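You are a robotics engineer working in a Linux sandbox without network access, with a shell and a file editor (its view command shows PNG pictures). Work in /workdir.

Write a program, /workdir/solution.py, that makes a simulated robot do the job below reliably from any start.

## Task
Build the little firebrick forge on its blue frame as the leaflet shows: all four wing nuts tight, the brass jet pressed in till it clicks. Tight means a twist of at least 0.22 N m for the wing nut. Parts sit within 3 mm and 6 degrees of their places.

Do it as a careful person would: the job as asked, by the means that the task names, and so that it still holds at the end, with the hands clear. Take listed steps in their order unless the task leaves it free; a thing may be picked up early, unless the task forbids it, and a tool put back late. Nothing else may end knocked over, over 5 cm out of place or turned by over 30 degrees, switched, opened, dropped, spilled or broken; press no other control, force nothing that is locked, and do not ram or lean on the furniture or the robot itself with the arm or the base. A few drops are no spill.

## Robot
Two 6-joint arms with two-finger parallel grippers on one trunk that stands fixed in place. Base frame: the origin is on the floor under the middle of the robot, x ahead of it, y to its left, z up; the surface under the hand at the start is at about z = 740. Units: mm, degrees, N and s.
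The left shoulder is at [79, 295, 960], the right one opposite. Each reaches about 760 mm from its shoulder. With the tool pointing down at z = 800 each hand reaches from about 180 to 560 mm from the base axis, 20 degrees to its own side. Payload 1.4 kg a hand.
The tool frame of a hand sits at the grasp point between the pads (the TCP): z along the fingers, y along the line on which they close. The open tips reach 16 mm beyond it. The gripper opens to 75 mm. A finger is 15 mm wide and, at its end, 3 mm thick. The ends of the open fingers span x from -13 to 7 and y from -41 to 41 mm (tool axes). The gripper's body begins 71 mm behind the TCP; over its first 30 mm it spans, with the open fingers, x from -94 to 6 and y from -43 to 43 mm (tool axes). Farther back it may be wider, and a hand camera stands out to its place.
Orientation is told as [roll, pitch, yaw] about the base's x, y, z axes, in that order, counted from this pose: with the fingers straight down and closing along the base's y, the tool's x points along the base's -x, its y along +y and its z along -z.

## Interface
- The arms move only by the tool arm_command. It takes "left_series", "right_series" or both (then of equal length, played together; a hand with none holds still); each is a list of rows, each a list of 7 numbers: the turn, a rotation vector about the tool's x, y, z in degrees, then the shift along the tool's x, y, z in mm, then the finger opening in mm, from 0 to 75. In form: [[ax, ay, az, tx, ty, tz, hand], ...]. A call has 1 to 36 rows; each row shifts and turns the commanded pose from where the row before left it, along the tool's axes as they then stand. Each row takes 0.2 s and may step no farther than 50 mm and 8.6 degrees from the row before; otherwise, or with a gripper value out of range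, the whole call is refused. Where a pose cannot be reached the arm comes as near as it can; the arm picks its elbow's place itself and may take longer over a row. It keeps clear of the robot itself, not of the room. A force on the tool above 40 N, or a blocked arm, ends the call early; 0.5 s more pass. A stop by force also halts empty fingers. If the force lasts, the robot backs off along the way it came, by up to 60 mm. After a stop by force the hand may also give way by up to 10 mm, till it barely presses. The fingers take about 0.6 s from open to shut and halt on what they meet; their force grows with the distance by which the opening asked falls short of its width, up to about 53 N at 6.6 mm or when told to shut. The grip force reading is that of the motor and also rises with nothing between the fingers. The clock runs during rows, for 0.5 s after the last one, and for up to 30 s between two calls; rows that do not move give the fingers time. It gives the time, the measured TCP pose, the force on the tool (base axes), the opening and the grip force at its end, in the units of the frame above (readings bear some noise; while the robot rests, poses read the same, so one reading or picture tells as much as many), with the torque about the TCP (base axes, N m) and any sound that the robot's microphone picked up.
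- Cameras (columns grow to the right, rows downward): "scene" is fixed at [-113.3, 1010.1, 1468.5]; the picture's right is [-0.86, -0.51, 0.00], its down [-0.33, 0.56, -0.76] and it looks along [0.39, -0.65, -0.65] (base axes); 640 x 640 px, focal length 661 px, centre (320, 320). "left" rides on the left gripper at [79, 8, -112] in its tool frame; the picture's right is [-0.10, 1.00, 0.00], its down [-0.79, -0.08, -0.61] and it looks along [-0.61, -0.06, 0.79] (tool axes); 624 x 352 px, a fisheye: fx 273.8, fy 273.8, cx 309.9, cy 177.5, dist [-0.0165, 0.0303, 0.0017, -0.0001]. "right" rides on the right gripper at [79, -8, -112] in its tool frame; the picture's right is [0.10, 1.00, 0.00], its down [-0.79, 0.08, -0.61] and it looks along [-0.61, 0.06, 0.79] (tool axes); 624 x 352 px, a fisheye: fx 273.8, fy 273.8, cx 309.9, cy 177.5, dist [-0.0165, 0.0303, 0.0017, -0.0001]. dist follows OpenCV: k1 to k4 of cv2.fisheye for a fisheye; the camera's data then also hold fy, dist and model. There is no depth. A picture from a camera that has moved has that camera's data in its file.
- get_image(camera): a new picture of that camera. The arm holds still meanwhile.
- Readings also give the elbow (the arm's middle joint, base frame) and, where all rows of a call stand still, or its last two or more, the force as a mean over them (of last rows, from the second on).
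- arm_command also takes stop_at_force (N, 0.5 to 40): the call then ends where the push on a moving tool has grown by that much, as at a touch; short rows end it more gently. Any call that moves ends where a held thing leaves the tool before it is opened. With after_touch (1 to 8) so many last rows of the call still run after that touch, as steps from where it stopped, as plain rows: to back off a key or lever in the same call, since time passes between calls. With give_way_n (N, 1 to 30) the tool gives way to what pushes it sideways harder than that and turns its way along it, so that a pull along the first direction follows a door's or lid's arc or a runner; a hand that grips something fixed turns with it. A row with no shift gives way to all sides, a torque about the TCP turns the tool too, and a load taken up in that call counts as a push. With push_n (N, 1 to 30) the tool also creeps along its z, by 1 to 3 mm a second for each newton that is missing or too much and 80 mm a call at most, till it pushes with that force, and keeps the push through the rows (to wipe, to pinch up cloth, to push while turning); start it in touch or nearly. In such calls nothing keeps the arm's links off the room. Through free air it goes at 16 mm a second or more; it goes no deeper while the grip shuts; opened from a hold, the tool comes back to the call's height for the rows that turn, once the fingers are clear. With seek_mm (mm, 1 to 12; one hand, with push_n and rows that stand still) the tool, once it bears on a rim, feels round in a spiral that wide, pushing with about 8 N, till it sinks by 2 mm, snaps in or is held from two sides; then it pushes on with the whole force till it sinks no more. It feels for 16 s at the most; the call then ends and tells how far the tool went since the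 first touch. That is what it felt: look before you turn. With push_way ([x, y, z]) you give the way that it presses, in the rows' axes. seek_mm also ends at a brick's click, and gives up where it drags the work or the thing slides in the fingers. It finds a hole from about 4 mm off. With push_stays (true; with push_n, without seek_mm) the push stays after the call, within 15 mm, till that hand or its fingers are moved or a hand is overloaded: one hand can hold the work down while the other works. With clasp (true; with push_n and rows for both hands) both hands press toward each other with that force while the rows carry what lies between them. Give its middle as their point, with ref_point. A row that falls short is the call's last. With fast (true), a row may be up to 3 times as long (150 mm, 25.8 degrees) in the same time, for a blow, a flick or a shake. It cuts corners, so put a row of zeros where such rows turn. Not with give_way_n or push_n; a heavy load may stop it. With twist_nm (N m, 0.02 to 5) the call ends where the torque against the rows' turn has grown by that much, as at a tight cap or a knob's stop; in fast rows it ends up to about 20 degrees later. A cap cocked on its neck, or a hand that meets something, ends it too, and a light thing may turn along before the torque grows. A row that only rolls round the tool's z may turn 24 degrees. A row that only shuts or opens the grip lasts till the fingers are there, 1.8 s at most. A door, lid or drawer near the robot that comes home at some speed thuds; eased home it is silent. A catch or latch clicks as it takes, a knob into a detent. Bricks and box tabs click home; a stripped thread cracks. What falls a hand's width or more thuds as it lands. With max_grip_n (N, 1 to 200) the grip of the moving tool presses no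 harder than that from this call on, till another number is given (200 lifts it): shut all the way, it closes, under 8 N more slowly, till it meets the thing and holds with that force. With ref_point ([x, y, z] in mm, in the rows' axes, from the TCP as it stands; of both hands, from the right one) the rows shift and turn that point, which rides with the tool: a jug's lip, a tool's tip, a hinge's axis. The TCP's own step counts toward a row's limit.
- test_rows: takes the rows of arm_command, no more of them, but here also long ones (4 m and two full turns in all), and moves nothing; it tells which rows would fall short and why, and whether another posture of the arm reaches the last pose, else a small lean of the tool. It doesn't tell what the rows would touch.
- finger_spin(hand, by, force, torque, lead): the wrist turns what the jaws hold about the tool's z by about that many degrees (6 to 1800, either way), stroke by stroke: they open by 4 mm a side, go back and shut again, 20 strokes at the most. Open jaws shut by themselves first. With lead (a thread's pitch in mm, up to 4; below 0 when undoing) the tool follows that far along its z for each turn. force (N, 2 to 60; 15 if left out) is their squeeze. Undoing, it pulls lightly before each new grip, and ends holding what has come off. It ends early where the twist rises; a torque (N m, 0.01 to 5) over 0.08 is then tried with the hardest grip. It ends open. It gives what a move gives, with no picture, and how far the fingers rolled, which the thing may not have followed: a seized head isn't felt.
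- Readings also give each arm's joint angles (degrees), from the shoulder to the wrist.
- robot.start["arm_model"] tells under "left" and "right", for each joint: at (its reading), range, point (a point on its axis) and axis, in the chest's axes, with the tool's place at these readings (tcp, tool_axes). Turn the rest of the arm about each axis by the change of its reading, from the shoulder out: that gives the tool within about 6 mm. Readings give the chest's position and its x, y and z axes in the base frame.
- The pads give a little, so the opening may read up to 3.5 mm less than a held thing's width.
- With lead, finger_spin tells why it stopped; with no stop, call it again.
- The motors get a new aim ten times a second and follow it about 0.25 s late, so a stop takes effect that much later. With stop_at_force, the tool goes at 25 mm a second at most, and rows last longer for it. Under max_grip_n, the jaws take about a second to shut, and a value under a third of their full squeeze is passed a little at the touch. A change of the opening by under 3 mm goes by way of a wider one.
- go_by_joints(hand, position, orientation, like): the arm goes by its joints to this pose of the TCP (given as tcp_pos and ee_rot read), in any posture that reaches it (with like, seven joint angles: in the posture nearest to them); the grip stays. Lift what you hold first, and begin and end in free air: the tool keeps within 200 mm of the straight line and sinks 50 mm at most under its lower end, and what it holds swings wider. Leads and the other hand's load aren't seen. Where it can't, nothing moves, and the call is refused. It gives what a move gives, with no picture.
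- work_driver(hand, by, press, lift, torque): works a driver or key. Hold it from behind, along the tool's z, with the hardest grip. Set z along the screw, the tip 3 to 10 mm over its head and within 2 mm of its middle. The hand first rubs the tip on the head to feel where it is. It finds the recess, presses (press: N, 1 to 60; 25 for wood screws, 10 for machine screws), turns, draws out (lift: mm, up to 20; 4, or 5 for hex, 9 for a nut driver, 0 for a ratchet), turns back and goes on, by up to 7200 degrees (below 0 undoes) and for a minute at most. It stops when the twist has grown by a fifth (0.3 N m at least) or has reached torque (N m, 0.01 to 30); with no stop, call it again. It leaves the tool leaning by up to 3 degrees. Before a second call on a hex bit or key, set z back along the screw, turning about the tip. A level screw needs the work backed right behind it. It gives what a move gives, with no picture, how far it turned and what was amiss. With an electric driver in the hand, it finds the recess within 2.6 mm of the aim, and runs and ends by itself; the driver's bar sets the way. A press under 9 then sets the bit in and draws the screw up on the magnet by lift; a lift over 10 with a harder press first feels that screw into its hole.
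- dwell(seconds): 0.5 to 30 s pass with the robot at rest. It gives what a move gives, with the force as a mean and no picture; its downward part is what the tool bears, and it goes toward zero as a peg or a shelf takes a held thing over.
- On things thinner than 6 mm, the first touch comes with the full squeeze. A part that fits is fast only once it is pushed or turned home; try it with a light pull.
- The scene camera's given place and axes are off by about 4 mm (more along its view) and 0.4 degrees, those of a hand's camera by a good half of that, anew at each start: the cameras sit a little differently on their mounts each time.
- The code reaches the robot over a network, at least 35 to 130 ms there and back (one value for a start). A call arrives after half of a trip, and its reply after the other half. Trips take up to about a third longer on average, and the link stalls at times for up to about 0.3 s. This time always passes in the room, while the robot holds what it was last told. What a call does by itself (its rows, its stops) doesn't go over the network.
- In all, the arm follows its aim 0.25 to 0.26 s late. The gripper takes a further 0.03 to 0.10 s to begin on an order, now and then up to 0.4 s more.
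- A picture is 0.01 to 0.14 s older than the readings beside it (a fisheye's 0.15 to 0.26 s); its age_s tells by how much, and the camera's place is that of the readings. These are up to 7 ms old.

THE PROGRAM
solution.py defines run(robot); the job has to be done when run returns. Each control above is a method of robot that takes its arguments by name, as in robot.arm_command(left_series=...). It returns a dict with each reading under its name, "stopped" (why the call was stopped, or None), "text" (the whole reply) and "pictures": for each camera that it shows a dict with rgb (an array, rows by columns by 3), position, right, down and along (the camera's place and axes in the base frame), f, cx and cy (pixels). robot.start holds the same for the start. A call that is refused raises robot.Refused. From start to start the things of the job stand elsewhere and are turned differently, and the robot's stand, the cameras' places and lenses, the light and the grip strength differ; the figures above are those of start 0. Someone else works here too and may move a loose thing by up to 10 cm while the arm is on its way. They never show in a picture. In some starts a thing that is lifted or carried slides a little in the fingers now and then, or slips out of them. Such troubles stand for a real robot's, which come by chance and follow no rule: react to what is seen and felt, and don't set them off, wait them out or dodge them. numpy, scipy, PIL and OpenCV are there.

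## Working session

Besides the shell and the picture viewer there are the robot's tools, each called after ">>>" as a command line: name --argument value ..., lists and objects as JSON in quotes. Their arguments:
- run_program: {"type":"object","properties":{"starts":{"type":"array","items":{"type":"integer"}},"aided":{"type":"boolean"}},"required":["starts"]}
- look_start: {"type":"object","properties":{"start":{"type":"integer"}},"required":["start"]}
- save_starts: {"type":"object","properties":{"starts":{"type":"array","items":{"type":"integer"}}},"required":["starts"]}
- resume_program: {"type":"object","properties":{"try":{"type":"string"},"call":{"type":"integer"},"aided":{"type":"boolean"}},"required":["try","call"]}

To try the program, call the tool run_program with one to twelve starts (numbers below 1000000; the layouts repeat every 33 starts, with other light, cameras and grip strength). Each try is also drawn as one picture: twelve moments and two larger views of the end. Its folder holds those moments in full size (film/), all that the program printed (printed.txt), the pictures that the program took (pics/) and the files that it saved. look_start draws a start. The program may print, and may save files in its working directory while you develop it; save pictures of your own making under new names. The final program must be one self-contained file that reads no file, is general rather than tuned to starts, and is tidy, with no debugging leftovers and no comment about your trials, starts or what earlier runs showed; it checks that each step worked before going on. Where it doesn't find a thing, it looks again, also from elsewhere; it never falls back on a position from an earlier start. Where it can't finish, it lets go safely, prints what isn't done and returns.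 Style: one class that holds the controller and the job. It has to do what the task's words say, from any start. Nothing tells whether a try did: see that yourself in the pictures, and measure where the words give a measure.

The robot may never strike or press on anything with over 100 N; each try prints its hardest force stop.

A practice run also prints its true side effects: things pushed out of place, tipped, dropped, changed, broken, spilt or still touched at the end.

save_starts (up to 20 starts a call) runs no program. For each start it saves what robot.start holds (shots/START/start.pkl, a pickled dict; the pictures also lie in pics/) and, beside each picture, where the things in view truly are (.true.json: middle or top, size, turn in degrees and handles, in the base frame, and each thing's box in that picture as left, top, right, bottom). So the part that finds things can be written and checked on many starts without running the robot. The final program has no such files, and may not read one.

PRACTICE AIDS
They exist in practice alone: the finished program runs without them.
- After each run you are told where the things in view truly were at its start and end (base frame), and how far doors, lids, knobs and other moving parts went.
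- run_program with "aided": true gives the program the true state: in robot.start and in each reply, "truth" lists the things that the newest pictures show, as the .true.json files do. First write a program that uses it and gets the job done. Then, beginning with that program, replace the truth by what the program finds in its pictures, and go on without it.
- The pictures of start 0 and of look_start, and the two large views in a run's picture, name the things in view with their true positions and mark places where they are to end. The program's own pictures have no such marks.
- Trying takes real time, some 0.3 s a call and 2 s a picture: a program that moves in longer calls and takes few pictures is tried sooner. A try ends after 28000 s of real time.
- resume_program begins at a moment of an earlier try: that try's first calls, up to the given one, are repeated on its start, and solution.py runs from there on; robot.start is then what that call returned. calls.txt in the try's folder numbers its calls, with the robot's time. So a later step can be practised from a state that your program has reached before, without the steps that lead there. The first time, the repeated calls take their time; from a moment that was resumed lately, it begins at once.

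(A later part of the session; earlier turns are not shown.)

```bash
cd /workdir; cat src/c_parts.py src/i_handle.py
```

```text
# ---------------------------------------------------------------- the parts

# A tone is brightness, redness and blueness: logarithms, taken against the table's wood.
# A colour is how common it is, how much it scatters, and its tones from shade to full light.
COLOURS = {
    'wood': (4, 1, [(-1, .02, 0), (0, 0, 0), (.3, -.01, 0)]),
    'pale': (1, 1, [(-.4, -.07, .06), (.1, -.09, .09), (.9, -.16, .18), (.6, -.19, .25)]),
    'orange': (1, 1.1, [(-.7, .19, -.07), (-.3, .15, 0), (.3, .07, .07), (.75, .03, .11)]),
    'blue': (1, 2, [(-1.2, -.4, .45), (-.2, -.42, .48), (.3, -.42, .48)]),
    'grey': (1, 1.1, [(-.8, -.06, .13), (-.1, -.13, .24), (.3, -.17, .29), (.9, -.19, .3)]),
    'red': (1, 3, [(-1.8, .68, 0), (0, .56, .15)]),
    'brass': (1, 2.2, [(-1, .22, -.75), (-.45, .12, -.6), (0, .05, -.42), (.7, -.06, -.35)]),
    'teak': (2, 1, [(-.6, .11, -.1), (-.1, .07, -.04), (.2, .06, -.04)]),
    'black': (1, 1.5, [(-2, 0, .1), (-1.2, .02, .08), (-.75, -.08, .2)]),
}
TABLE_Z, TABLE_DEPTH, TABLE_LENGTH = 740., 710., 1310.
PLATE_TOP, BAR_TOP, STUD_TOP = 20., 151., 164.
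STUDS = [(x, y) for y in (55., -55.) for x in (82., -82.)]
WING = [(7, 0), (17.9, 12), (18.7, 14.6), (17.4, 17.1), (14.7, 17.8), (12.4, 16.5), (5.8, 9)]
WING_CUTS = np.array([(0, 5, 7), (9, 5.8, 15.2), (13, 9.3, 18.3), (17.1, 13.3, 17.4)])

# period: the turn after which a shape looks the same; heights: where its colour is looked for.
SHAPES = {
    'frame': shape(('blue', block((-95.2, 95.2), (-90.1, 90.1), (15.6, PLATE_TOP))
                    + block((76, 78.7), (-85.6, 85.6), (PLATE_TOP, 26.5))
                    + block((-78.7, -76), (-85.6, 85.6), (PLATE_TOP, 26.5))
                    + block((-77.5, 77.5), (84.2, 86.6), (PLATE_TOP, 38.8))),
                   ('grey', [lathe((3.9, PLATE_TOP), (3.9, STUD_TOP), x=x, y=y)[0]
                             for x, y in STUDS]),
                   spacing=2., period=360, heights=(18, 35), weight=19),
    'leaflet': shape(('pale', block((-2.6, 154), (-211, 211), (0, 266.8), ((151.1, 154), (-211, 211)))),
                     outline=[[(0, -211.3, 4.7), (151, -211.3, 266.8), (151, 211.3, 266.8),
                               (0, 211.3, 4.7), (0, -211.3, 4.7)]], spacing=4., period=360),
    'flat': shape(('pale', cuboid(150.2, 55.3, 32)),
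                  spacing=1.5, period=180, heights=(10, 30), weight=1.6),
    'bored': shape(('pale', cuboid(150.2, 55.4, 32)), marks=[circle(15.3, 32)],
                   spacing=1.5, period=180, heights=(10, 30), weight=1.5),
    'long': shape(('orange', cuboid(165, 38, 57)),
                  spacing=1.5, period=180, heights=(8, 54), weight=2.1),
    'short': shape(('orange', cuboid(70, 38, 56)),
                   spacing=1.5, period=180, heights=(8, 53), weight=.9),
    'bar': shape(('grey', cuboid(194.6, 24.7, 10)), marks=[circle(5, 10, 82), circle(5, 10, -82)],
                 spacing=1.5, period=180, heights=(7,), weight=3.6),
    'bell': shape(('red', lathe((14.8, 0), (14.8, 21), (24.9, 36), (24.9, 50.2))),
                  marks=[circle(21.9, 50.2)], period=0, heights=(10, 46), weight=.5),
    'nozzle': shape(('grey', lathe((12.2, 0), (14.5, 2.5), (14.5, 23.6), (21, 23.6), (21, 27.7),
                                   (15.1, 27.7), (15.1, 46))),
                    outline=[circle(12.2, 0), circle(21, 23.6), circle(21, 27.7),
                             circle(15.1, 27.7), circle(15.1, 46), circle(11.6, 46)],
                    period=0, heights=(10, 26, 43), weight=1.),
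    'pipe': shape(('black', lathe((10.5, 0), (10.5, 85))), marks=[circle(7.7, 85)],
                  period=0, heights=(8, 42, 77), weight=1.),
    'rest': shape(('teak', cuboid(110, 49.6, 12) + lathe((9, 12), (9, 28), x=-30)
                   + lathe((9, 12), (9, 28), x=30)), period=180, heights=(10,)),
    'jet': shape(('brass', lathe((1.2, 0), (3, 3.8), (3, 12.8), (6.9, 12.8), (7.4, 13.6),
                                 (7.4, 29.6), (6.9, 30.4), (3.6, 30.4), (4.3, 34.4), (4.3, 38.8),
                                 (3.4, 43.8))),
                 outline=[circle(1.2, 0), circle(6.9, 12.8), circle(6.9, 30.4), circle(3.6, 30.4),
                          circle(3.4, 43.8)],
                 spacing=.7, period=0, heights=(6, 21, 38), weight=.3),
    'nut': shape(('grey', lathe((7.1, 0), (7.1, 9.1)) + [
        block(s * a[1:], (-1.6, 1.6), (a[0], b[0]), top=(s * b[1:], (-1.6, 1.6)))[0]
        for s in (1, -1) for a, b in zip(WING_CUTS, WING_CUTS[1:])]),
        outline=[circle(7.1, 0), circle(7.1, 9.1), circle(4.1, 9.1)]
        + [[(s * x, y, z) for x, z in WING] for s in (1, -1) for y in (1.6, -1.6)],
        spacing=.7, period=180, heights=(7.5, 14.5), weight=.15),
}
COUNTS = {kind: {'flat': 5, 'long': 2, 'bar': 2, 'nut': 4}.get(kind, 1) for kind in SHAPES}


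def place(kind, x, y, z, depth, *entry, gap=0.):
    """A place in the frame's axes. A part comes in by the corners of entry, the last one first,
    and goes depth deep between guides, onto a stud or into a socket. A brick is set down gap
    beside its place, to leave room for a finger, and is then pushed home. Slack is how far off
    the part may seem, along and across, when it is let go."""
    slack = (1.2 + bool(depth), 2.8 if gap else 1.3) if kind in BRICKS else (4.5, 4.5)
    return Record(kind=kind, pose=shift(x, y, z) @ turn('z', 90 * (kind == 'long')), depth=depth,
                  entry=np.array(entry or [(0, 0, depth + 18)]), gap=gap, slack=np.array(slack),
                  done=False, tight=False)


def places(far):
    """The places in the leaflet's order; far is the side of the frame that is away from the robot."""
    return [place('flat', 0, 55, 20, 7, (0, -4, 13), (0, -42, 15)),
            place('flat', 0, 0, 20, 7, (0, -3, 14), (0, -3, 42), gap=-11),
            place('flat', 0, -55.5, 20, 7, (0, -3, 14), (0, -13, 42), gap=-11),
            place('long', 56.4, 0, 52, 0, (0, 0, 7), (-16, 0, 16)),
            place('long', -56.4, 0, 52, 0, (0, 0, 7), (16, 0, 16), (20, 0, 66)),
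            place('short', 0, 63.5, 52, 57),
            place('flat', 0, 55.5 * far, 109, 0, (0, 0, 9), (0, -41 * far, 14)),
            place('bored', 0, 0, 109, 0, (0, 0, 9), (0, 0, 42), gap=-14 * far),
            place('flat', 0, -55.5 * far, 109, 0, (0, 0, 9), (0, -27 * far, 14), gap=-14 * far),
            place('bar', 0, 55 * far, 141, 23), place('bar', 0, -55 * far, 141, 23),
            *[place('nut', x, y, 157.5, 5.9) for x, y in STUDS],
            place('nozzle', 0, 0, 117.3, 23.7), place('pipe', 0, 0, 143, 20),
            place('bell', 0, 0, 210, 18), place('jet', 0, 0, 247.3, 12.8)]


BRICKS = ('flat', 'bored', 'long', 'short')
TIGHT = .52     # N m, with a margin for the joints' friction
RESTS_ON = {'nozzle': 'bored', 'pipe': 'nozzle', 'bell': 'pipe', 'jet': 'bell'}
FORGE = shape(('blue', cuboid(200, 180, 170) + lathe((25, 170), (25, 290))), spacing=3.)

# Sections of a finger in the tool's axes: z, far x, near x, inner y, outer y.
FINGER = np.array([(-64, -94, 8, 2.8, 26), (-53, -94, 8, 2.8, 26), (-35.3, -54, 7.3, 2.8, 16.8),
                   (-12.3, -30.3, 6.8, .7, 7.7), (.7, -18, 6.5, -.1, 5.5), (16.5, -4.9, 6.2, 0, 2.9)])


def finger(side):
    cuts = FINGER * (1, 1, 1, side, side)
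    solids = [block(a[1:3], a[3:], (a[0], b[0]), top=(b[1:3], b[3:]))[0]
              for a, b in zip(cuts, cuts[1:])]
    z, far, near, inner, outer = cuts[2:].T
    return shape(('black', solids), outline=[[*zip(far, inner, z), (near[-1], 0, z[-1]),
                                              *np.c_[near, outer, z][::-1]]])


FINGERS = {side: finger(side) for side in (1, -1)}
PALM = shape(('black', block((-96, 12), (-45, 45), (-90, -62)) + lathe((30, -200), (30, -90), x=-44)),
             spacing=3.)
CAMERA_ARM = shape(('black', block((-16, 72), (-12, 12), (-127, -117))
                    + block((72, 97), (-19, 19), (-133, -109))), spacing=3.)
ARM_LINKS = [shape(('black', solids), spacing=10.) for solids in (
    lathe((45, -90), (45, 300)),
    block((-45, 280), (-40, 40), (-35, 100)),
    block((-35, 95), (-40, 40), (-110, 35)))]
CAMERA = {'left': motion([79.3, 7.6, -111.3, *np.radians([-28.44, -31.38, 91.78])]),
          'right': motion([79.3, -7.6, -111.3, *np.radians([-30.56, -27.72, 81.11])])}
# The trunk, with the margin that the robot keeps off it.
TRUNK = shape(('black', block((-110, 176), (-464, 464), (770, 859)) + lathe((70, 848), (90, 1500), x=-20)
               + [lathe((42, 848), (60, 1020), x=60, y=y)[0] for y in (300, -300)]), spacing=30.)
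SLAB = shape(('wood', block((-2e3, 2e3), (-2e3, 2e3), (-2e3, 0))), spacing=1e3)

FINGERTIP = np.array([.6, 0, 16.5])


def holds(width, rise, heights, tilts, alongs=(0,), every=180):
    """Ways to hold a part: where the fingertips are on it, and how the hand leans."""
    height, tilt, along = np.array(list(itertools.product(heights, tilts, alongs)), float).T
    poses = (shift(along + .135 * (tilt - 15), 0, height + 5.6 * np.abs(np.sin(tilt * DEG)))
             @ turn('y', -tilt) @ DOWN @ shift(*-FINGERTIP))
    return Record(width=width, wide=min(3.3 * width, 75), rise=rise, way=course(rise * EZ), poses=poses,
                  headings=turn('z', np.arange(0, 360, every)),
                  merits=-((tilt - 15) / 22) ** 2 - (along / 25) ** 2 - (height - heights[0]) / 4)


def alike(kind, target):
    """All poses of a part that do as well as the target pose; on a stud, a nut may stand any way."""
    on_stud = kind == 'nut' and target[2, 3] > TABLE_Z + BAR_TOP
    return target @ HOLDS['stud' if on_stud else kind].headings


BRICK_TILTS, BRICK_SPOTS = range(-26, 65, 9), (-64, -48, -36, -24, -12, 0, 16, 32)
ROUND_TILTS = (-27, -18, -9, 0, 10, 20, 28, 36, 44, 52, 60, 68)
HOLDS = {
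    'flat': holds(55, 30, (16, 22.5), BRICK_TILTS, BRICK_SPOTS),
    'bored': holds(55, 30, (16,), BRICK_TILTS, BRICK_SPOTS),
    'long': holds(38, 34, (35, 43), BRICK_TILTS, BRICK_SPOTS),
    'short': holds(38, 32, (36, 42), BRICK_TILTS, (-22, -11, 0, 12)),
    'bar': holds(24.7, 26, (3.2,), range(-24, 41, 8), (0, -14, -28)),
    'nut': holds(14, 32, (2.8,), (-26, -18, -11, -4, 4, 14, 22, 30, 38, 45, 50, 53.5)),
    'wings': holds(50, 28, (4.5,), (6, 14, 22, 30, 40), every=7.5),
    'push': holds(0, 34, (-12,), BRICK_TILTS, (5, -22, 28)),
    'stud': holds(8, 46, (132,), ROUND_TILTS, every=20),
    'nozzle': holds(30, 32, (33.5,), ROUND_TILTS, every=20),
    'pipe': holds(21, 46, (55,), ROUND_TILTS, every=20),
    'bell': holds(49.8, 34, (33,), ROUND_TILTS, every=20),
    'jet': holds(15, 44, (20,), ROUND_TILTS, every=20),
}

    # ------------------------------------------------------------ picking up and putting down

    def check_grip(self, arm):
        thing = arm.held
        if thing and arm.opening < HOLDS[thing.kind].width - 5:
            arm.held = None
            self.attach(thing, None)
            thing.misses = 9
            raise Setback(f'the {thing.kind} is not in the hand')

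    def check_place(self, arm, thing, pose):
        if not self.observe(arm, thing) or norm((self.where(thing) - pose)[:3, 3]) > 10:
            thing.misses += 2
            raise Setback(f'the {thing.kind} is not where it was')

    def pick(self, arm, thing, tool, opening):
        """Takes a thing, with the hand at the tool pose, and lifts it."""
        hold = HOLDS[thing.kind]
        grasp = inverse(self.where(thing)) @ tool
        self.trace('PICK', thing.kind, arm.hand, tool[:3, 3], 'tilt %.0f' % (180 - lean(tool)), apply(grasp, FINGERTIP), self.posture(arm, tool)[0])
        arm.grip = arm.opening = min(opening, 75)
        self.reach(arm, shift(z=hold.rise) @ tool)
        self.check_place(arm, thing, tool @ inverse(grasp))
        self.settle(arm, shift(z=hold.rise - 4) @ self.where(thing) @ grasp, 2.5, height=6, twist=3)
        self.glide(arm, shift(z=1) @ self.where(thing) @ grasp)
        if SHAPES[thing.kind].radius < 50 or thing.kind == 'bar':
            self.observe(arm, thing, NUDGE)
        if self.settle(arm, self.where(thing) @ grasp, 1 + SHAPES[thing.kind].radius / 50) > 7:
            raise Setback(f'the hand does not get down to the {thing.kind}')
        if SHAPES[thing.kind].radius < 46:
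            self.grip(arm, 0, max_grip_n=10)
        self.grip(arm, 0, max_grip_n=200)
        self.trace('  grip', arm.opening)
        if arm.opening > (40 if opening == HOLDS['nut'].wide else hold.width + 4):
            thing.doubt += SHOVE
            raise Setback(f'the fingers have caught the {thing.kind} badly')
        self.attach(thing, arm)
        self.square_up(thing, arm.opening)
        arm.held = thing
        self.check_grip(arm)
        self.lift(arm, hold.rise)
        self.inspect(arm, SLIP / 4)

    def square_up(self, thing, opening):
        """Allows for the closing fingers having centred a thing and turned it their way."""
        pose, pad = thing.pose, shift(*FINGERTIP)
        spin = np.cross(pose[:3, 2], pose[:3, 2] * (1, 0, 1))
        if thing.kind == 'nut':
            slant = wrap(np.degrees(np.arctan2(pose[1, 0], pose[1, 1])), 180)
            pose = pose @ turn('z', np.clip(slant, 20 - 2.4 * max(opening, 9), 2.4 * max(opening, 9) - 20) - slant)
        elif SHAPES[thing.kind].period:
            spin = np.arcsin(np.cross(pose[:3, 1], EY)) * np.sign(pose[1, 1])
        pose = pad @ motion(np.r_[0, 0, 0, spin]) @ inverse(pad) @ pose
        thing.pose = shift(y=-apply(pose, SHAPES[thing.kind].centre)[1]) @ pose

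    def inspect(self, arm, doubt=SLIP / 16):
        """Checks that the hand still holds its thing, and sees how."""
        self.check_grip(arm)
        before = arm.held.pose
        seen = self.observe(arm, arm.held, doubt)
        d = step_between(before, arm.held.pose)
        self.trace('  inhand', d[:3], d[3:] / DEG)
        return seen

    def aligned(self, thing, target):
        """The target pose, turned as the thing's symmetry allows to be nearest to the thing."""
        yaw = heading(inverse(target) @ self.where(thing))
        if thing.kind == 'nut' or not SHAPES[thing.kind].period:
            return target @ turn('z', yaw)
        return target @ turn('z', yaw - wrap(yaw, 180))

    def misfit(self, thing, target):
        """How far a thing is off the target, in mm and degrees, in the target's axes."""
        goal = self.aligned(thing, target)
        step = step_between(goal, self.where(thing)).reshape(2, 3) @ (inverse(target) @ goal)[:3, :3].T
        return step[0], step[1] / DEG

    def tool_for(self, arm, target, up=0.):
        return shift(z=up) @ self.aligned(arm.held, target) @ inverse(arm.held.pose)

    def landing(self, arm, target, way):
        """The best tool pose to put the held thing at the target by this way, or None."""
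        tools = alike(arm.held.kind, target) @ inverse(arm.held.pose)
        merit = self.merits(arm, tools, way, arm.opening + 4,
                            self.obstacles(arm, partner=False), -1.5, -1)
        return tools[merit.argmax()] if merit.max() > -np.inf else None

    def bring(self, arm, target, way):
        """Carries the held thing to the top of a way that leads down to the target."""
        tool = self.landing(arm, target, way)
        if tool is None:
            raise Setback(f'the {arm.held.kind} sits badly in the hand')
        self.trace('BRING', target[:3, 3], self.posture(arm, tool)[0])
        self.reach(arm, way[-1] @ tool)
        self.inspect(arm, SLIP / 4)

    def hover(self, arm, target, up, within, height=1.3):
        """Holds the thing that far above the target."""
        goal, form = self.tool_for(arm, target, up), SHAPES[arm.held.kind]
        if norm(step_between(arm.tool, goal) * (1, 1, 1, 100, 100, 100)) > 7:
            self.glide(arm, goal)
        self.settle(arm, goal, within, arm.held.pose[:3, 3], height, within / form.high[0] / DEG)

    def sink(self, arm, target, heights, force):
        """Takes the thing to these heights above the target in turn, and presses it down."""
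        poses = [arm.tool] + [self.tool_for(arm, target, up) for up in heights]
        rows = [row for start, goal in zip(poses, poses[1:])
                for row in self.straight_rows(arm, goal, 9., start=start)]
        press = self.thrust(arm, self.where(arm.held)[:3, 3], -force * EZ)
        self.play({arm: [*rows, rows[-1] + press / 2, rows[-1] + press]})
        self.inspect(arm)

    def release(self, arm, parent=None):
        """Lets the held thing go where it stands and draws the hand up."""
        thing, hold, obstacles = arm.held, HOLDS[arm.held.kind], self.obstacles(arm)
        room = {slack: self.clearance(arm, hold.way @ arm.tool, arm.opening + slack, obstacles,
                                      far=4.).min() for slack in (4.5, 8, 12, 16)}
        slack = max(slack for slack in room if room[slack] > room[4.5] - .5)
        if slack < 8 or thing.kind not in BRICKS:
            self.relax(arm)
        self.attach(thing, parent)
        arm.held = None
        self.grip(arm, arm.opening + slack)
        self.lift(arm, hold.rise, 10.)
        thing.doubt = spread(1.5, 1, 1.5, 1.5)
        self.trace('  released', arm.opening)

    def set_down(self, arm, spot):
        thing = arm.held
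        self.bring(arm, spot, course(25 * EZ))
        self.hover(arm, spot, 4, 3, 2.5)
        self.sink(arm, spot, [-1.5], 1.5)
        self.release(arm)
        self.observe(arm)
        self.level(thing, TABLE_Z)

    def put_aside(self, arm, *chosen, reserved=()):
        """Sets the held thing down at the chosen spot, or else at any that is free."""
        for spot in itertools.chain(chosen, self.free_spots(arm.held, [arm], reserved)):
            if self.landing(arm, spot, course(25 * EZ)) is not None:
                return self.set_down(arm, spot)
        raise Setback(f'no room to put the {arm.held.kind} down')

    def empty_hands(self):
        for arm in self.arms:
            if arm.held:
                self.put_aside(arm)

    def level(self, thing, z):
        """Takes in that a thing stands flat at this height, unless it is seen not to."""
        pose = self.where(thing)
        if lean(pose) < 6 and abs(pose[2, 3] - z) < 4.5:
            step = step_between(pose, shift(*pose[:2, 3], z) @ turn('z', heading(pose)))
            information = np.diag([0, 0, 25, 1e6, 1e6, 0])
            self.unsettle(thing, spread(.1 + abs(step[2]), 3, 3, lean(pose) / 2))
            self.learn(self.gain(thing), information, information @ step)
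            self.sight(self.views[-1], thing)

    def rake(self, bar):
        """Draws a bar that lies close along the trunk away from it, with the fingers aslant."""
        pose, way, plans = self.where(bar), course(16 * EZ, 24 * EX + 40 * EZ), []
        cant, yaw, tilt, along = np.mgrid[20:42:3, -90:91:180, 0:37:12, -36:37:18].reshape(4, -1)
        tools = (shift(*pose[:3, 3] + (-24, 0, 6)) @ shift(*np.outer(pose[:3, 0], along))
                 @ turn('y', cant) @ turn('z', yaw) @ turn('y', -tilt) @ DOWN @ shift(*-FINGERTIP))
        stroke = shift(244 - pose[0, 3])
        room = [(SHAPES['bar'], shift(more) @ stroke @ pose) for more in (-20, 0, 20)]
        for other in self.touching(room, bar):
            if self.where(other)[0, 3] > pose[0, 3]:
                self.park(other, room, alone=True)
        for arm in self.arms:
            merit = sum(self.merits(arm, poses, way, 0, self.obstacles(arm, [bar], False))
                        for poses in (tools, stroke @ tools)) - cant / 8 - np.abs(along) / 8
            plans.append((merit.max(), arm, tools[merit.argmax()]))
        merit, arm, tool = max(plans, key=lambda plan: plan[0])
        self.trace('RAKE', pose[:2, 3], arm.hand, merit, 'tilt %.0f' % (180 - lean(tool)), self.posture(arm, tool)[0])
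        if merit == -np.inf:
            return
        arm.grip = arm.opening = 0
        self.reach(arm, way[-1] @ tool)
        self.check_place(arm, bar, pose)
        self.glide(arm, shift(z=16) @ tool)
        self.glide(arm, tool)
        self.settle(arm, tool, 3)
        rows = self.straight_rows(arm, stroke @ tool, 7.)
        self.play({arm: rows + self.thrust(arm, apply(tool, FINGERTIP), 3 * EX - 1.5 * EZ)})
        drawn = max(apply(arm.tool, FINGERTIP)[0] + 19 - pose[0, 3], 0)
        self.put(bar, shift(drawn) @ pose, 2 * SHOVE)
        self.lift(arm, HOLDS['bar'].rise)
        self.trace('  raked', drawn)
        self.check_place(arm, bar, self.where(bar))
        self.trace('  now', self.where(bar)[:2, 3])

    def park(self, thing, reserved=(), wanted=None, alone=False):
        """Moves a thing to a free spot, if it can; wanted tells each arm's holds to be allowed.

        Unless it is to be moved alone, what keeps the hands off it is moved first.
        """
        hold = HOLDS[thing.kind]
        if self.by_the_trunk(thing):
            self.rake(thing)
        wanted = wanted or dict.fromkeys(self.arms, hold.merits > -2)
        for search, opening in ((self.pickups, hold.width + 14), (self.askew, hold.wide)):
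            found = {arm: search(arm, thing) for arm in self.arms}
            for arm in sorted(self.arms, key=lambda arm: -(found[arm][0] + hold.merits).max()):
                merit, tools = found[arm]
                merit[merit < (-30 if alone else -999)] = -np.inf
                if merit.max() == -np.inf:
                    continue
                taker = arm if wanted[arm].any() else self.other(arm)
                for spot in itertools.islice(self.free_spots(thing, {arm, taker}, reserved), 24):
                    poses = alike(thing.kind, spot)
                    total = merit + hold.merits + self.options(
                        arm, thing.kind, poses, hold.way, 14, [thing], merit > -np.inf)[0]
                    if total.max() > -np.inf and -np.inf < self.options(
                            taker, thing.kind, poses, hold.way, 20, [thing], wanted[taker],
                            [body for body in reserved if body[0] is FORGE][-1:])[0].max():
                        self.trace('PARK', thing.kind, spot[:2, 3], total.max())
                        self.pick(arm, thing, tools[total.argmax()], opening)
                        self.put_aside(arm, spot, reserved=reserved)
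                        return True
        return not alone and self.free_up(thing, reserved) and self.park(thing, reserved, wanted, True)

    def free_up(self, thing, reserved):
        """Parks what is in the way of the best hold on a thing. Tells whether anything was moved."""
        hold, movable = HOLDS[thing.kind], set(self.loose()) - set(self.of_kind('pipe'))
        plans = [((merit + hold.merits).max(), arm, tools[(merit + hold.merits).argmax()])
                 for arm in self.arms for merit, tools in (self.pickups(arm, thing, but=movable),
                                                           self.askew(arm, thing, movable))]
        merit, arm, tool = max(plans, key=lambda plan: plan[0])
        return merit > -np.inf and self.clear(hold.way @ tool, hold.wide, thing, reserved)

    def clear(self, tools, opening, but, reserved=()):
        """Parks what a hand would touch at these poses. Tells whether anything was moved."""
        room = [body for tool in tools
                for body in [*self.hand_bodies(tool, opening), (CAMERA_ARM, tool)]]
        return any([self.park(other, [*room, *reserved], alone=True)
                    for other in self.touching(room, but) if other.kind != 'pipe'])

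    def loose(self, *kinds):
        """The parts, of these kinds or of all, that are not built in."""
        return [thing for thing in self.of_kind(*kinds or HOLDS) if thing not in self.built]

    def plan_fetch(self, kind, target, way, but=()):
        """The best merit, arm, part and tool pose for a place, and the holds that suit the place."""
        hold, plans, wanted = HOLDS[kind], [(-np.inf, None, None, None)], {}
        astray = [part for part in self.loose(kind) if norm((self.where(part) - target)[:3, 3]) < 40]
        for arm in self.arms:
            there = hold.merits + self.options(arm, kind, alike(kind, target), way, 4,
                                               [*but, *astray])[0]
            wanted[arm] = there > -np.inf
            for thing in astray or self.loose(kind):
                merit, tools = self.pickups(arm, thing, wanted[arm], but)
                merit += there + self.whim * self.dice.normal(size=len(merit))
                plans.append((merit.max(), arm, thing, tools[merit.argmax()]))
        return *max(plans, key=lambda plan: plan[0]), wanted

    def make_way(self, kind, target, way, wanted):
        """Moves a part that cannot be fetched as it lies, or else what hinders the hand at its place."""
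        parts = sorted(self.loose(kind), key=lambda thing: self.where(thing)[0, 3])
        if np.any([*wanted.values()]) and any(self.park(part, wanted=wanted) for part in parts):
            return True
        hold = HOLDS[kind]
        merit, _, part, tool, _ = self.plan_fetch(kind, target, way, self.loose())
        if merit == -np.inf:
            return False
        there = way[:, None] @ alike(kind, target) @ inverse(self.where(part)) @ tool
        return self.clear([*hold.way @ tool, *there.reshape(-1, 4, 4)], hold.width + 14, part)

    def fetch(self, kind, target, way):
        """Gets a loose part of this kind into a hand that can put it at the target."""
        for arm in self.arms:
            if arm.held and arm.held.kind == kind:
                return arm
        self.empty_hands()
        for _ in range(5):
            merit, arm, thing, tool, wanted = self.plan_fetch(kind, target, way)
            self.trace('FETCH', kind, merit, [int(wanted[arm].sum()) for arm in self.arms])
            if merit > -np.inf:
                self.pick(arm, thing, tool, HOLDS[kind].width + 14)
                return arm
            if not self.make_way(kind, target, way, wanted):
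                break
        raise Setback(f'no way to bring a {kind} to its place')
```

```bash
cd /workdir; cat src/e_filter.py src/f_find.py
```

```text
# ---------------------------------------------------------------- the robot and its job

# An arm's errors: joint offsets, joint give under load, shift and lean of its foot, shift and
# turn of its camera, and the joints' play at the moment.
OFFSET, GIVE, FOOT, MOUNT, PLAY = (slice(6 * k, 6 * k + 6) for k in range(5))
USUAL_ERRORS = np.r_[0, .5, 0, 0, 0, 0, 0, .04, .03, .48, .97, .9,
                     0, 0, 2, .1 * DEG, -.95 * DEG, 0, np.zeros(12)]
ERROR_SPREAD = np.r_[.45, .45, .55, 2.4, 1.3, 3, 0, .02, .04, .1, .15, .2,
                     3, 3, 3, .15 * DEG, .35 * DEG, 0, 1.6, 1.6, 2.5, [.25 * DEG] * 3,
                     .1, .05, .05, .06, .08, .08]
ERROR_CAUSES = np.diag(ERROR_SPREAD)
ERROR_CAUSES[[12, 13], [3, 4]] = ERROR_SPREAD[3:5] * (4.2, -1.5)
TRAIL = np.array([.55, 0, 0, .05, .22, .2])     # share of a joint's lag that its link adds


def spread(across, up, tilt, yaw):
    """Covariance of a pose, from its spreads in mm and degrees."""
    return np.diag(np.square([across, across, up, tilt * DEG, tilt * DEG, yaw * DEG]))


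PICTURE_NOISE = spread(.08, .08, .04, .04)
SHOVE, NUDGE, WOBBLE = spread(3, .05, .03, 3), spread(1, .02, .01, 1), spread(.6, .1, 1, 1)
SLIP = np.diag(np.square([4, .3, 4, 2 * DEG, 8 * DEG, 2 * DEG]))

# Where the left and the right hand look from: bearing, reach, tilt and roll.
SURVEY = [((0, 215, 0, 0), (0, 215, 0, 0)), ((-50, 250, 0, 0), (-4, 330, 4, -70)),
          ((-38, 410, 11, -20), (-4, 440, 15, -50)), ((-12, 440, 15, 50), (8, 440, 15, 45)),
          ((25, 410, 11, 20), (40, 410, 11, 20)), ((50, 260, 0, 0), (50, 250, 0, 0)),
          ((8, 330, 4, 80), (14, 330, 4, -85))]


class Setback(Exception):
    """A step did not work out."""


class ForgeBuilder:
    """Controls both arms, keeps track of all parts and builds the forge."""

    def __init__(self, robot):
        self.robot = robot
        self.things, self.views, self.built, self.clicked = [], [], {}, False
        self.surveyed, self.places, self.reviewed = False, [], False
        self.last_seen = np.array([400., -200., TABLE_Z])
        self.dice, self.whim = np.random.default_rng(0), 0.
        self.table = Record(front=300., right=-450., back=850., left=550.)
        self.covariance = np.kron(np.eye(2), ERROR_CAUSES @ ERROR_CAUSES.T)
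        self.arms = []
        for k, hand in enumerate(HANDS):
            points = robot.start['arm_model'][hand]['point']
            base = np.round(robot.start['chest position']) + (*points[0][:2], points[1][2])
            self.arms.append(Record(
                kind='arm', hand=hand, side=1 - 2 * k, base=base, errors=USUAL_ERRORS.copy(),
                slots=np.arange(30) + 30 * k, held=None, q=None, wood=None, burden=0.))
        for arm in self.arms:
            arm.aim = self.read_pose(robot.start, arm)
            arm.grip = min(robot.start[arm.hand + '_opening'], 75)
        self.take_readings(robot.start)

    # ------------------------------------------------------------ the filter

    @staticmethod
    def read_pose(reply, arm):
        roll, pitch, yaw = reply[arm.hand + '_ee_rot']
        return (shift(*reply[arm.hand + '_tcp_pos'])
                @ turn('z', yaw) @ turn('y', pitch) @ turn('x', roll) @ DOWN)

    def take_readings(self, reply):
        self.reply = reply
        for arm in self.arms:
            s = arm.side
            q = np.delete(reply[arm.hand + '_joint angles'], 2) * (-s, 1, 1, 1, s, s)
            q[4] -= 90 * s
            weights = np.repeat([.03 / .12, .03 / (.06 * DEG)], 3)
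            J = jacobian(arm.base, q) * weights[:, None]
            rest = step_between(forward(arm.base, q), self.read_pose(reply, arm)) * weights
            q += np.linalg.solve(J.T @ J + np.eye(6), J.T @ rest)
            if arm.q is not None:
                self.forget_play(arm, np.abs(q - arm.q))
            arm.q, arm.opening = q, reply[arm.hand + '_opening']
            arm.lag = backward(arm.base, arm.aim)[0] - q
            self.refresh(arm)

    def forget_play(self, arm, travel):
        """The farther a joint has moved, the less is known of its play."""
        kept, slots = np.exp(-travel / .3), arm.slots[PLAY]
        arm.errors[PLAY] *= kept
        self.covariance[slots] *= kept[:, None]
        self.covariance[:, slots] *= kept
        self.covariance[slots, slots] += (1 - kept ** 2) * ERROR_SPREAD[PLAY] ** 2

    @staticmethod
    def load_torques(arm, q):
        centre, weight = FINGERTIP, arm.burden
        if arm.held:
            form = SHAPES[arm.held.kind]
            centre, weight = apply(arm.held.pose, form.centre), form.weight + arm.burden
        return joint_torques(arm.base, q, apply(forward(arm.base, q), centre), -weight * EZ)

    def strain(self, arm):
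        """How far the joints trail their command because of friction or of a touch."""
        return arm.lag + self.load_torques(arm, arm.q) / STIFFNESS

    @staticmethod
    def foot(arm):
        return shift(*arm.base) @ motion(arm.errors[FOOT]) @ shift(*-arm.base)

    def refresh(self, arm):
        """Works out where the tool truly is, and how that depends on the arm's errors."""
        load, strain = self.load_torques(arm, arm.q), self.strain(arm)
        touch = (np.clip(strain, -1.5 * FRICTION, 1.5 * FRICTION) - strain) * STIFFNESS
        torques = own_weight_torques(arm.base, arm.q) + load + touch
        q = (arm.q + arm.errors[OFFSET] + arm.errors[GIVE] * torques + arm.errors[PLAY]
             - TRAIL * np.clip(strain, -FRICTION, FRICTION))
        arm.tool = self.foot(arm) @ forward(arm.base, q)
        J = jacobian(arm.base, q)
        arm.gain = np.hstack([J, J * torques, adjoint(inverse(arm.tool) @ shift(*arm.base)),
                              np.zeros((6, 6)), J])

    def where(self, body):
        """The pose of a thing, or of an arm's tool, in the base frame."""
        if body.kind == 'arm':
            return body.tool
        return self.where(body.parent) @ body.pose if body.parent else body.pose

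    def gain(self, body):
        """How a body moves, in its own axes, with each number of the filter."""
        G = np.zeros((6, len(self.covariance)))
        if body is None:
            return G
        G[:, body.slots] = body.gain if body.kind == 'arm' else np.eye(6)
        if body.kind != 'arm':
            G += adjoint(inverse(body.pose)) @ self.gain(body.parent)
        return G

    def camera(self, arm):
        mount = CAMERA[arm.hand] @ motion(arm.errors[MOUNT])
        G = adjoint(inverse(mount)) @ self.gain(arm)
        G[:, arm.slots[MOUNT]] = np.eye(6)
        return arm.tool @ mount, G

    def learn(self, G, information, pull, noise=PICTURE_NOISE):
        """Takes in a measurement of the motion G x state, given in information form."""
        shared = self.covariance @ G.T
        damping = np.linalg.inv(np.eye(6) + information @ (G @ shared + noise))
        change = shared @ damping @ pull
        self.covariance -= shared @ damping @ information @ shared.T
        self.covariance = (self.covariance + self.covariance.T) / 2
        for arm in self.arms:
            arm.errors += change[arm.slots]
            arm.tool = arm.tool @ motion(arm.gain @ change[arm.slots])
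        for thing in self.things:
            thing.pose = thing.pose @ motion(change[thing.slots])

    def add_thing(self, kind, pose, doubt):
        taken = [thing.slots[0] for thing in self.things]
        first = next(k for k in itertools.count(60, 6) if k not in taken)
        thing = Record(kind=kind, slots=first + np.arange(6), fit=None)
        self.covariance = np.pad(self.covariance, (0, max(first + 6 - len(self.covariance), 0)))
        self.things.append(thing)
        self.put(thing, pose, doubt)
        return thing

    def put(self, thing, pose, doubt, parent=None):
        """Forgets where a thing was and takes it to be at this pose on its parent."""
        thing.pose, thing.parent, thing.misses, thing.doubt = pose, parent, 0, np.zeros((6, 6))
        self.covariance[thing.slots] = self.covariance[:, thing.slots] = 0
        self.unsettle(thing, doubt)

    def unsettle(self, thing, doubt):
        """Adds doubt about a thing: in the tool's axes if it is held, else in the base's."""
        level = shift(*SHAPES[thing.kind].centre)
        level[:3, :3] = self.where(thing)[:3, :3].T
        A = adjoint(inverse(thing.pose) @ shift(z=10) if thing.parent in self.arms else level)
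        self.covariance[np.ix_(thing.slots, thing.slots)] += A @ doubt @ A.T

    def attach(self, thing, parent):
        """From now on the thing moves with the parent: an arm, another thing or None."""
        pose = inverse(self.where(parent)) @ self.where(thing) if parent else self.where(thing)
        G = self.gain(thing) - adjoint(inverse(pose)) @ self.gain(parent)
        self.covariance[thing.slots] = G @ self.covariance
        self.covariance[:, thing.slots] = self.covariance @ G.T
        thing.pose, thing.parent = pose, parent

    # ------------------------------------------------------------ seeing

    def other(self, arm):
        return self.arms[arm is self.arms[0]]

    @staticmethod
    def hand_bodies(tool, opening):
        return [(PALM, tool)] + [(FINGERS[s], tool @ shift(y=s * opening / 2)) for s in FINGERS]

    def arm_bodies(self, arm):
        """The shapes that an arm is made of, each with its pose."""
        return (self.hand_bodies(arm.tool, arm.opening) + [(CAMERA_ARM, arm.tool)]
                + list(zip(ARM_LINKS, link_poses(arm.base, arm.q)[1:4])))

    def make_view(self, arm, picture):
        """A picture together with the robot's state and the colours as against the table's."""
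        camera = self.camera(arm)[0]
        view = Record(arm=arm, rgb=np.ascontiguousarray(picture['rgb']), lens=make_lens(picture),
                      reply=self.reply, aims=[a.aim for a in self.arms])
        self.place_view(view)
        pixels = np.mgrid[:view.lens.size[0]:8, :view.lens.size[1]:8].reshape(2, -1).T
        pixels = pixels[in_picture(view.lens, pixels)]
        ways = rays(view.lens, pixels)
        spots = ways * ((TABLE_Z - camera[2, 3]) / np.minimum(ways @ camera[2, :3], -.01))[:, None]
        bare = (self.table_margin(apply(camera, spots)) > 0) & ~hidden(spots, self.blockers(view))
        logs = np.log(view.rgb + np.float32(6))
        tones = cv2.blur(logs, (3, 3))[pixels[bare, 1], pixels[bare, 0]]
        if len(tones) > 40 or arm.wood is None:
            warmth = tones[:, 0] - tones[:, 2]
            wood = np.median(tones[warmth >= np.percentile(warmth, 60)], 0)
            for _ in range(3):
                likeness = np.exp(-.5 * norm((tones - wood) @ TONE_AXES / (.25, .04, .06)) ** 2)
                wood = np.average(tones, 0, likeness + 1e-9)
            arm.wood = wood if arm.wood is None else (arm.wood + wood) / 2
        cells = ((logs - np.float32(arm.wood)) @ TONE_AXES - TONE_LOW) / TONE_STEP
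        view.tones = (np.rint(cells).clip(0, TONE_CELLS - 1)
                      @ np.float32([TONE_CELLS ** 2, TONE_CELLS, 1])).astype(np.uint16)
        return view

    def place_view(self, view):
        arm = view.arm
        view.camera = self.camera(arm)[0]
        view.robot = ([(*body, 1.) for body in self.hand_bodies(arm.tool, arm.opening)]
                      + [(*body, 5.) for body in self.arm_bodies(self.other(arm))])

    def table_margin(self, points):
        """How far the points lie inside the table's edges."""
        x, y, table = points[..., 0], points[..., 1], self.table
        return np.min([x - table.front, table.back - x, y - table.right, table.left - y], 0)

    def blockers(self, view, but=None):
        """All that can hide something in this view, in the camera's axes."""
        bodies = view.robot + [(SHAPES[t.kind], self.where(t), -.8)
                               for t in self.things if t is not but]
        back = inverse(view.camera)
        return [(form, back @ T, grow) for form, T, grow in bodies]

    def sight_fingers(self, view):
        """Learns from the own fingers how the camera sits on the hand."""
        arm = view.arm
        for side, form in FINGERS.items():
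            camera, G = self.camera(arm)
            finger_pose = shift(y=side * arm.opening / 2)
            M = inverse(camera) @ arm.tool @ finger_pose
            G = adjoint(inverse(finger_pose)) @ self.gain(arm) - adjoint(inverse(M)) @ G
            fit = fit_edges(view, form, M, G @ self.covariance @ G.T + 9 * PICTURE_NOISE, [])
            if fit and fit.met > .5:
                self.learn(G, fit.information, fit.pull, 9 * PICTURE_NOISE)

    def sight(self, view, thing, doubt=0 * SHOVE, enough=.45):
        """Fits a thing in a view and learns from it. Gives the fit, or None if out of sight."""
        self.place_view(view)
        form, M = SHAPES[thing.kind], inverse(view.camera) @ self.where(thing)
        middle, held = apply(M, form.centre), thing.parent in self.arms
        if norm(middle) > 18 * form.radius or middle[2] < -form.radius:
            return None
        G = self.gain(thing) - adjoint(inverse(M)) @ self.camera(view.arm)[1]
        size_doubt = (7 / form.radius) ** 2 if held else .4 / form.radius
        ray = np.r_[inverse(M)[:3, 3] - form.centre, 0, 0, 0] * size_doubt
        before, noise = self.covariance.copy(), PICTURE_NOISE + np.outer(ray, ray)
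        self.unsettle(thing, doubt)
        fit = fit_edges(view, form, M, G @ self.covariance @ G.T + noise, self.blockers(view, thing))
        if fit:
            fit.good &= fit.met > enough
        if fit and fit.good and (not held or fit.shown > .4):
            self.learn(G, fit.information, fit.pull, noise)
        else:
            self.covariance = before
        return fit

    # ------------------------------------------------------------ finding

    def of_kind(self, *kinds):
        return [thing for thing in self.things if thing.kind in kinds]

    def missing(self, *kinds):
        return sum(COUNTS[kind] for kind in kinds) - len(self.of_kind(*kinds))

    def remember(self):
        return (self.covariance.copy(), [arm.errors.copy() for arm in self.arms],
                {thing: thing.pose for thing in self.things})

    def recall(self, memory):
        covariance, errors, poses = memory
        self.covariance, self.things = covariance.copy(), list(poses)
        for thing in poses:
            thing.pose = poses[thing]
        for arm, kept in zip(self.arms, errors):
            arm.errors = kept.copy()
            self.refresh(arm)

    def revisit(self, views):
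        """Goes through earlier views, with the arms in the filter as they stood for each."""
        now = Record(reply=self.reply, aims=[arm.aim for arm in self.arms])
        for view in [*views, now]:
            for arm, aim in zip(self.arms, view.aims):
                arm.aim = aim
            self.take_readings(view.reply)
            if view is not now:
                yield view
                self.place_view(view)

    def sight_all(self, view):
        """Fits everything in the view: the largest first, and last what may have moved."""
        def rank(thing):
            away = norm(self.where(thing)[:3, 3] - view.camera[:3, 3])
            return thing.doubt.any(), away / SHAPES[thing.kind].radius

        log = []
        for thing in sorted(self.things, key=rank):
            held = thing.parent in self.arms
            if held and thing.parent is not view.arm:
                continue
            before = self.remember() if thing.doubt.any() else None
            fit = self.sight(view, thing, thing.doubt + held * SLIP / 50)
            if fit and not fit.good and fit.count > 40:
                fit = self.sight(view, thing, SLIP if held else SHOVE + thing.doubt,
                                 .7 if thing in self.built and not before else .6)
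                log.append('~')
            if before and fit and fit.met < .66 and fit.count > 40 and (held or thing.kind == 'nut'):
                fit = self.second_guess(view, thing, before, max(fit.met + .08, .64)) or fit
                log.append('?')
            thing.fit = fit
            if fit and (fit.good or fit.count > 25):
                thing.misses = 0 if fit.good or fit.filled > .6 else thing.misses + 1
                if before or held or not fit.good or thing.kind == 'frame':
                    log.append('%s%s %d %.2f %.2f' % (thing.kind, '' if fit.good else '!', fit.count, fit.met, fit.filled))
                thing.doubt *= not fit.good
        self.trace('  see', *log)

    def second_guess(self, view, thing, before, enough):
        """Tries a poorly fitting thing as if it had swung in the fingers or turned on the spot."""
        pose, pad = before[2][thing], shift(z=10)
        if thing.parent in self.arms:
            poses = pad @ turn('y', [-42, -28, -14, 0, 14, 28, 42]) @ inverse(pad) @ pose
            return self.best_fit(view, thing, poses, SLIP / 2, enough, before)
        poses = pose @ turn('z', np.arange(0, 180, 22.5))
        return self.best_fit(view, thing, poses, thing.doubt + spread(0, 0, 0, 10), enough, before)

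    def best_fit(self, view, thing, poses, doubt, enough, before):
        """Fits a thing from each of the poses and learns from the best fit, if that is enough."""
        best, kept = None, self.remember()
        for pose in poses:
            self.recall(before)
            thing.pose = pose
            fit = self.sight(view, thing, doubt, enough)
            if fit and fit.good:
                best, kept, enough = fit, self.remember(), fit.met
        self.recall(kept)
        return best

    def put_as_seen(self, view, thing, pose):
        """Takes a thing to be about where it shows in the view, wherever that truly is."""
        self.put(thing, pose, spread(60, .05, .03, 250 / SHAPES[thing.kind].radius + 2))
        camera, G = self.camera(view.arm)
        M = inverse(camera) @ pose
        ray = unit(inverse(M)[:3, 3])
        self.learn(self.gain(thing) - adjoint(inverse(M)) @ G,
                   np.pad(np.eye(3) - np.outer(ray, ray), (0, 3))
                   / (2 + SHAPES[thing.kind].radius / 40) ** 2, np.zeros(6))

    def confirm(self, thing, poses, views, belief=0.):
        """Tries the thing at each of the poses and keeps the one that the views bear out best."""
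        before, best, enough = self.remember(), None, .5
        middle = apply(poses[0], SHAPES[thing.kind].centre)
        views = sorted((view for view in views if in_picture(
            view.lens, project(view.lens, apply(inverse(view.camera), middle)))),
            key=lambda view: norm(view.camera[:3, 3] - middle))[:7]
        for pose in poses:
            fits = []
            for view in self.revisit(views):
                if not fits:
                    self.put_as_seen(view, thing, pose)
                fits.append(self.sight(view, thing))
            met = ((sum(fit.met * fit.count for fit in fits if fit and fit.good) + 30 * belief)
                   / (sum(fit.count for fit in fits if fit) + 30))
            self.trace('confirm', thing.kind, pose[:2, 3], '%.2f' % met)
            if met > enough:
                best, enough = self.remember(), met
            self.recall(before)
        self.recall(best or before)
        return enough if best else 0

    def mask(self, views, but=None):
        for view in views:
            view.free = uncovered(view, [(form, T, grow + 3)
                                         for form, T, grow in self.blockers(view, but)])

    def candidates(self, kind, views, points, stance):
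        """Poses at which a thing of this kind seems to be, the likeliest first."""
        form = SHAPES[kind]
        score, yaws = match(views, form, stance, points)
        score[self.table_margin(points) < 8] = 0

        def rule_out(form, pose, margin):
            level = points + (apply(pose, form.middles[0])[2] - TABLE_Z) * EZ
            score[distance(form.solids[:1], apply(inverse(pose), level)) < margin] = 0

        for thing in self.things:
            rule_out(SHAPES[thing.kind], self.where(thing), 5)
        while score.max() > .22:
            k = np.unravel_index(score.argmax(), score.shape)
            pose = shift(*points[k]) @ turn('z', yaws[k]) @ stance
            self.trace('candidate', kind, pose[:2, 3], yaws[k], '%.2f' % score.max())
            yield pose, score.max()
            rule_out(form, pose, 18)

    def whole_table(self):
        return grid((self.table.front - 30, self.table.back),
                    (self.table.right, self.table.left + 30))

    def find_frame(self):
        """Finds the frame with each arm in turn, which takes the worst errors out of both."""
        frame = self.frame = self.add_thing('frame', np.eye(4), 0 * PICTURE_NOISE)
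        points, blue = grid((150, 850), (-400, 500)), list(COLOURS).index('blue')
        for arm in self.arms:
            views = sorted((view for view in self.views if view.arm is arm),
                           key=lambda view: -(CHANCES[blue, view.tones] > .97).sum())
            self.mask(views, frame)
            before, tries = self.remember(), []
            for count, wrist in itertools.product((1, 3), (0, 1.2, -1.2, 2.2, -2.2)):
                self.recall(before)
                arm.errors += wrist * ERROR_CAUSES[:, 3]
                placed = list(self.revisit(views[:5]))
                score, yaws = match(placed[:count], SHAPES['frame'], np.eye(4), points)
                k = np.unravel_index(score.argmax(), score.shape)
                poses = shift(*points[k]) @ turn('z', yaws[k] + np.arange(0, 360, 90))
                tries.append((self.confirm(frame, poses, placed), self.remember()))
                if tries[-1][0] > .74:
                    break
            met, best = max(tries, key=lambda found: found[0])
            if not met:
                self.things.remove(frame)
                return False
            self.recall(best)
        for view in self.revisit(self.views):
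            self.sight(view, frame)
        return True

    def find_table(self):
        """Finds the table's front edge, and its right end, where a wall stands."""
        points = grid((100, 650), (-850, 400))[::-1, ::-1]
        self.mask(self.views)
        wood = chart(self.views, 0, points)
        xs, ys = points[:, 0, 0], points[0, :, 1]
        front = end_of_wood(xs[xs < 450], np.percentile(wood[xs < 450][:, ys > -450], 75, 1))
        right = end_of_wood(ys[ys < -300], np.percentile(wood[xs > front][:, ys < -300], 75, 0))
        self.table = Record(front=front, back=front + TABLE_DEPTH,
                            right=right, left=right + TABLE_LENGTH)

    def find_leaflet(self):
        """Finds the sloping board by its rim, which is pale on its inner side only."""
        form, pale = SHAPES['leaflet'], list(COLOURS).index('pale')
        rim = form.edges[::16, :3]
        inward = 12 * unit(np.cross(form.edges[::16, 3:6], 1.7 * EX - EZ))
        x, y, yaw = np.mgrid[480:self.table.back - 150:12, -100:650:12, -10:11:5].reshape(3, -1)
        poses = shift(x, y, TABLE_Z) @ turn('z', yaw)
        score = (chart(self.views, pale, apply(poses, rim + inward))
                 - .7 * chart(self.views, pale, apply(poses, rim - inward))).mean(1)
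        leaflet = self.add_thing('leaflet', poses[score.argmax()], spread(15, .05, .03, 4))
        self.confirm(leaflet, poses[np.argsort(-score)[:3]], self.views)

    def is_bored(self, pose, views):
        spots = apply(pose, grid((-9, 10), (-9, 10)) * (1, 1, 0) + 32 * EZ)
        shades = []
        for view in views:
            local = apply(inverse(view.camera), np.vstack(
                [spots + along * pose[:3, 0] for along in (0, -35, 35)]))
            pixels = project(view.lens, local)
            hole, *beside = sample(view.rgb, pixels).reshape(3, -1).mean(1)
            if sample(view.free, pixels / 4).min() > .5:
                shades.append(hole / np.mean(beside))
        return bool(shades and np.median(shades) < .85)

    def find(self, kind, views, points):
        """Looks in the views for the things of a kind whose places are not known."""
        kinds = ('flat', 'bored') if kind in ('flat', 'bored') else (kind,)
        if not self.missing(*kinds):
            return
        self.mask(views)
        stance = shift(*-SHAPES[kind].centre[:2], 14 * (kind == 'pipe'))
        for pose, score in itertools.islice(self.candidates(kind, views, points, stance),
                                            self.missing(*kinds) + 4):
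            name = kinds[len(kinds) > 1 and self.is_bored(pose, views)]
            if self.missing(name):
                thing = self.add_thing(name, pose, 0 * PICTURE_NOISE)
                if not self.confirm(thing, [pose], views, 1.25 * score):
                    self.things.remove(thing)
            if not self.missing(*kinds):
                break

    def trace(self, *words):
        pass

    def checkpoint(self, name):
        pass
```

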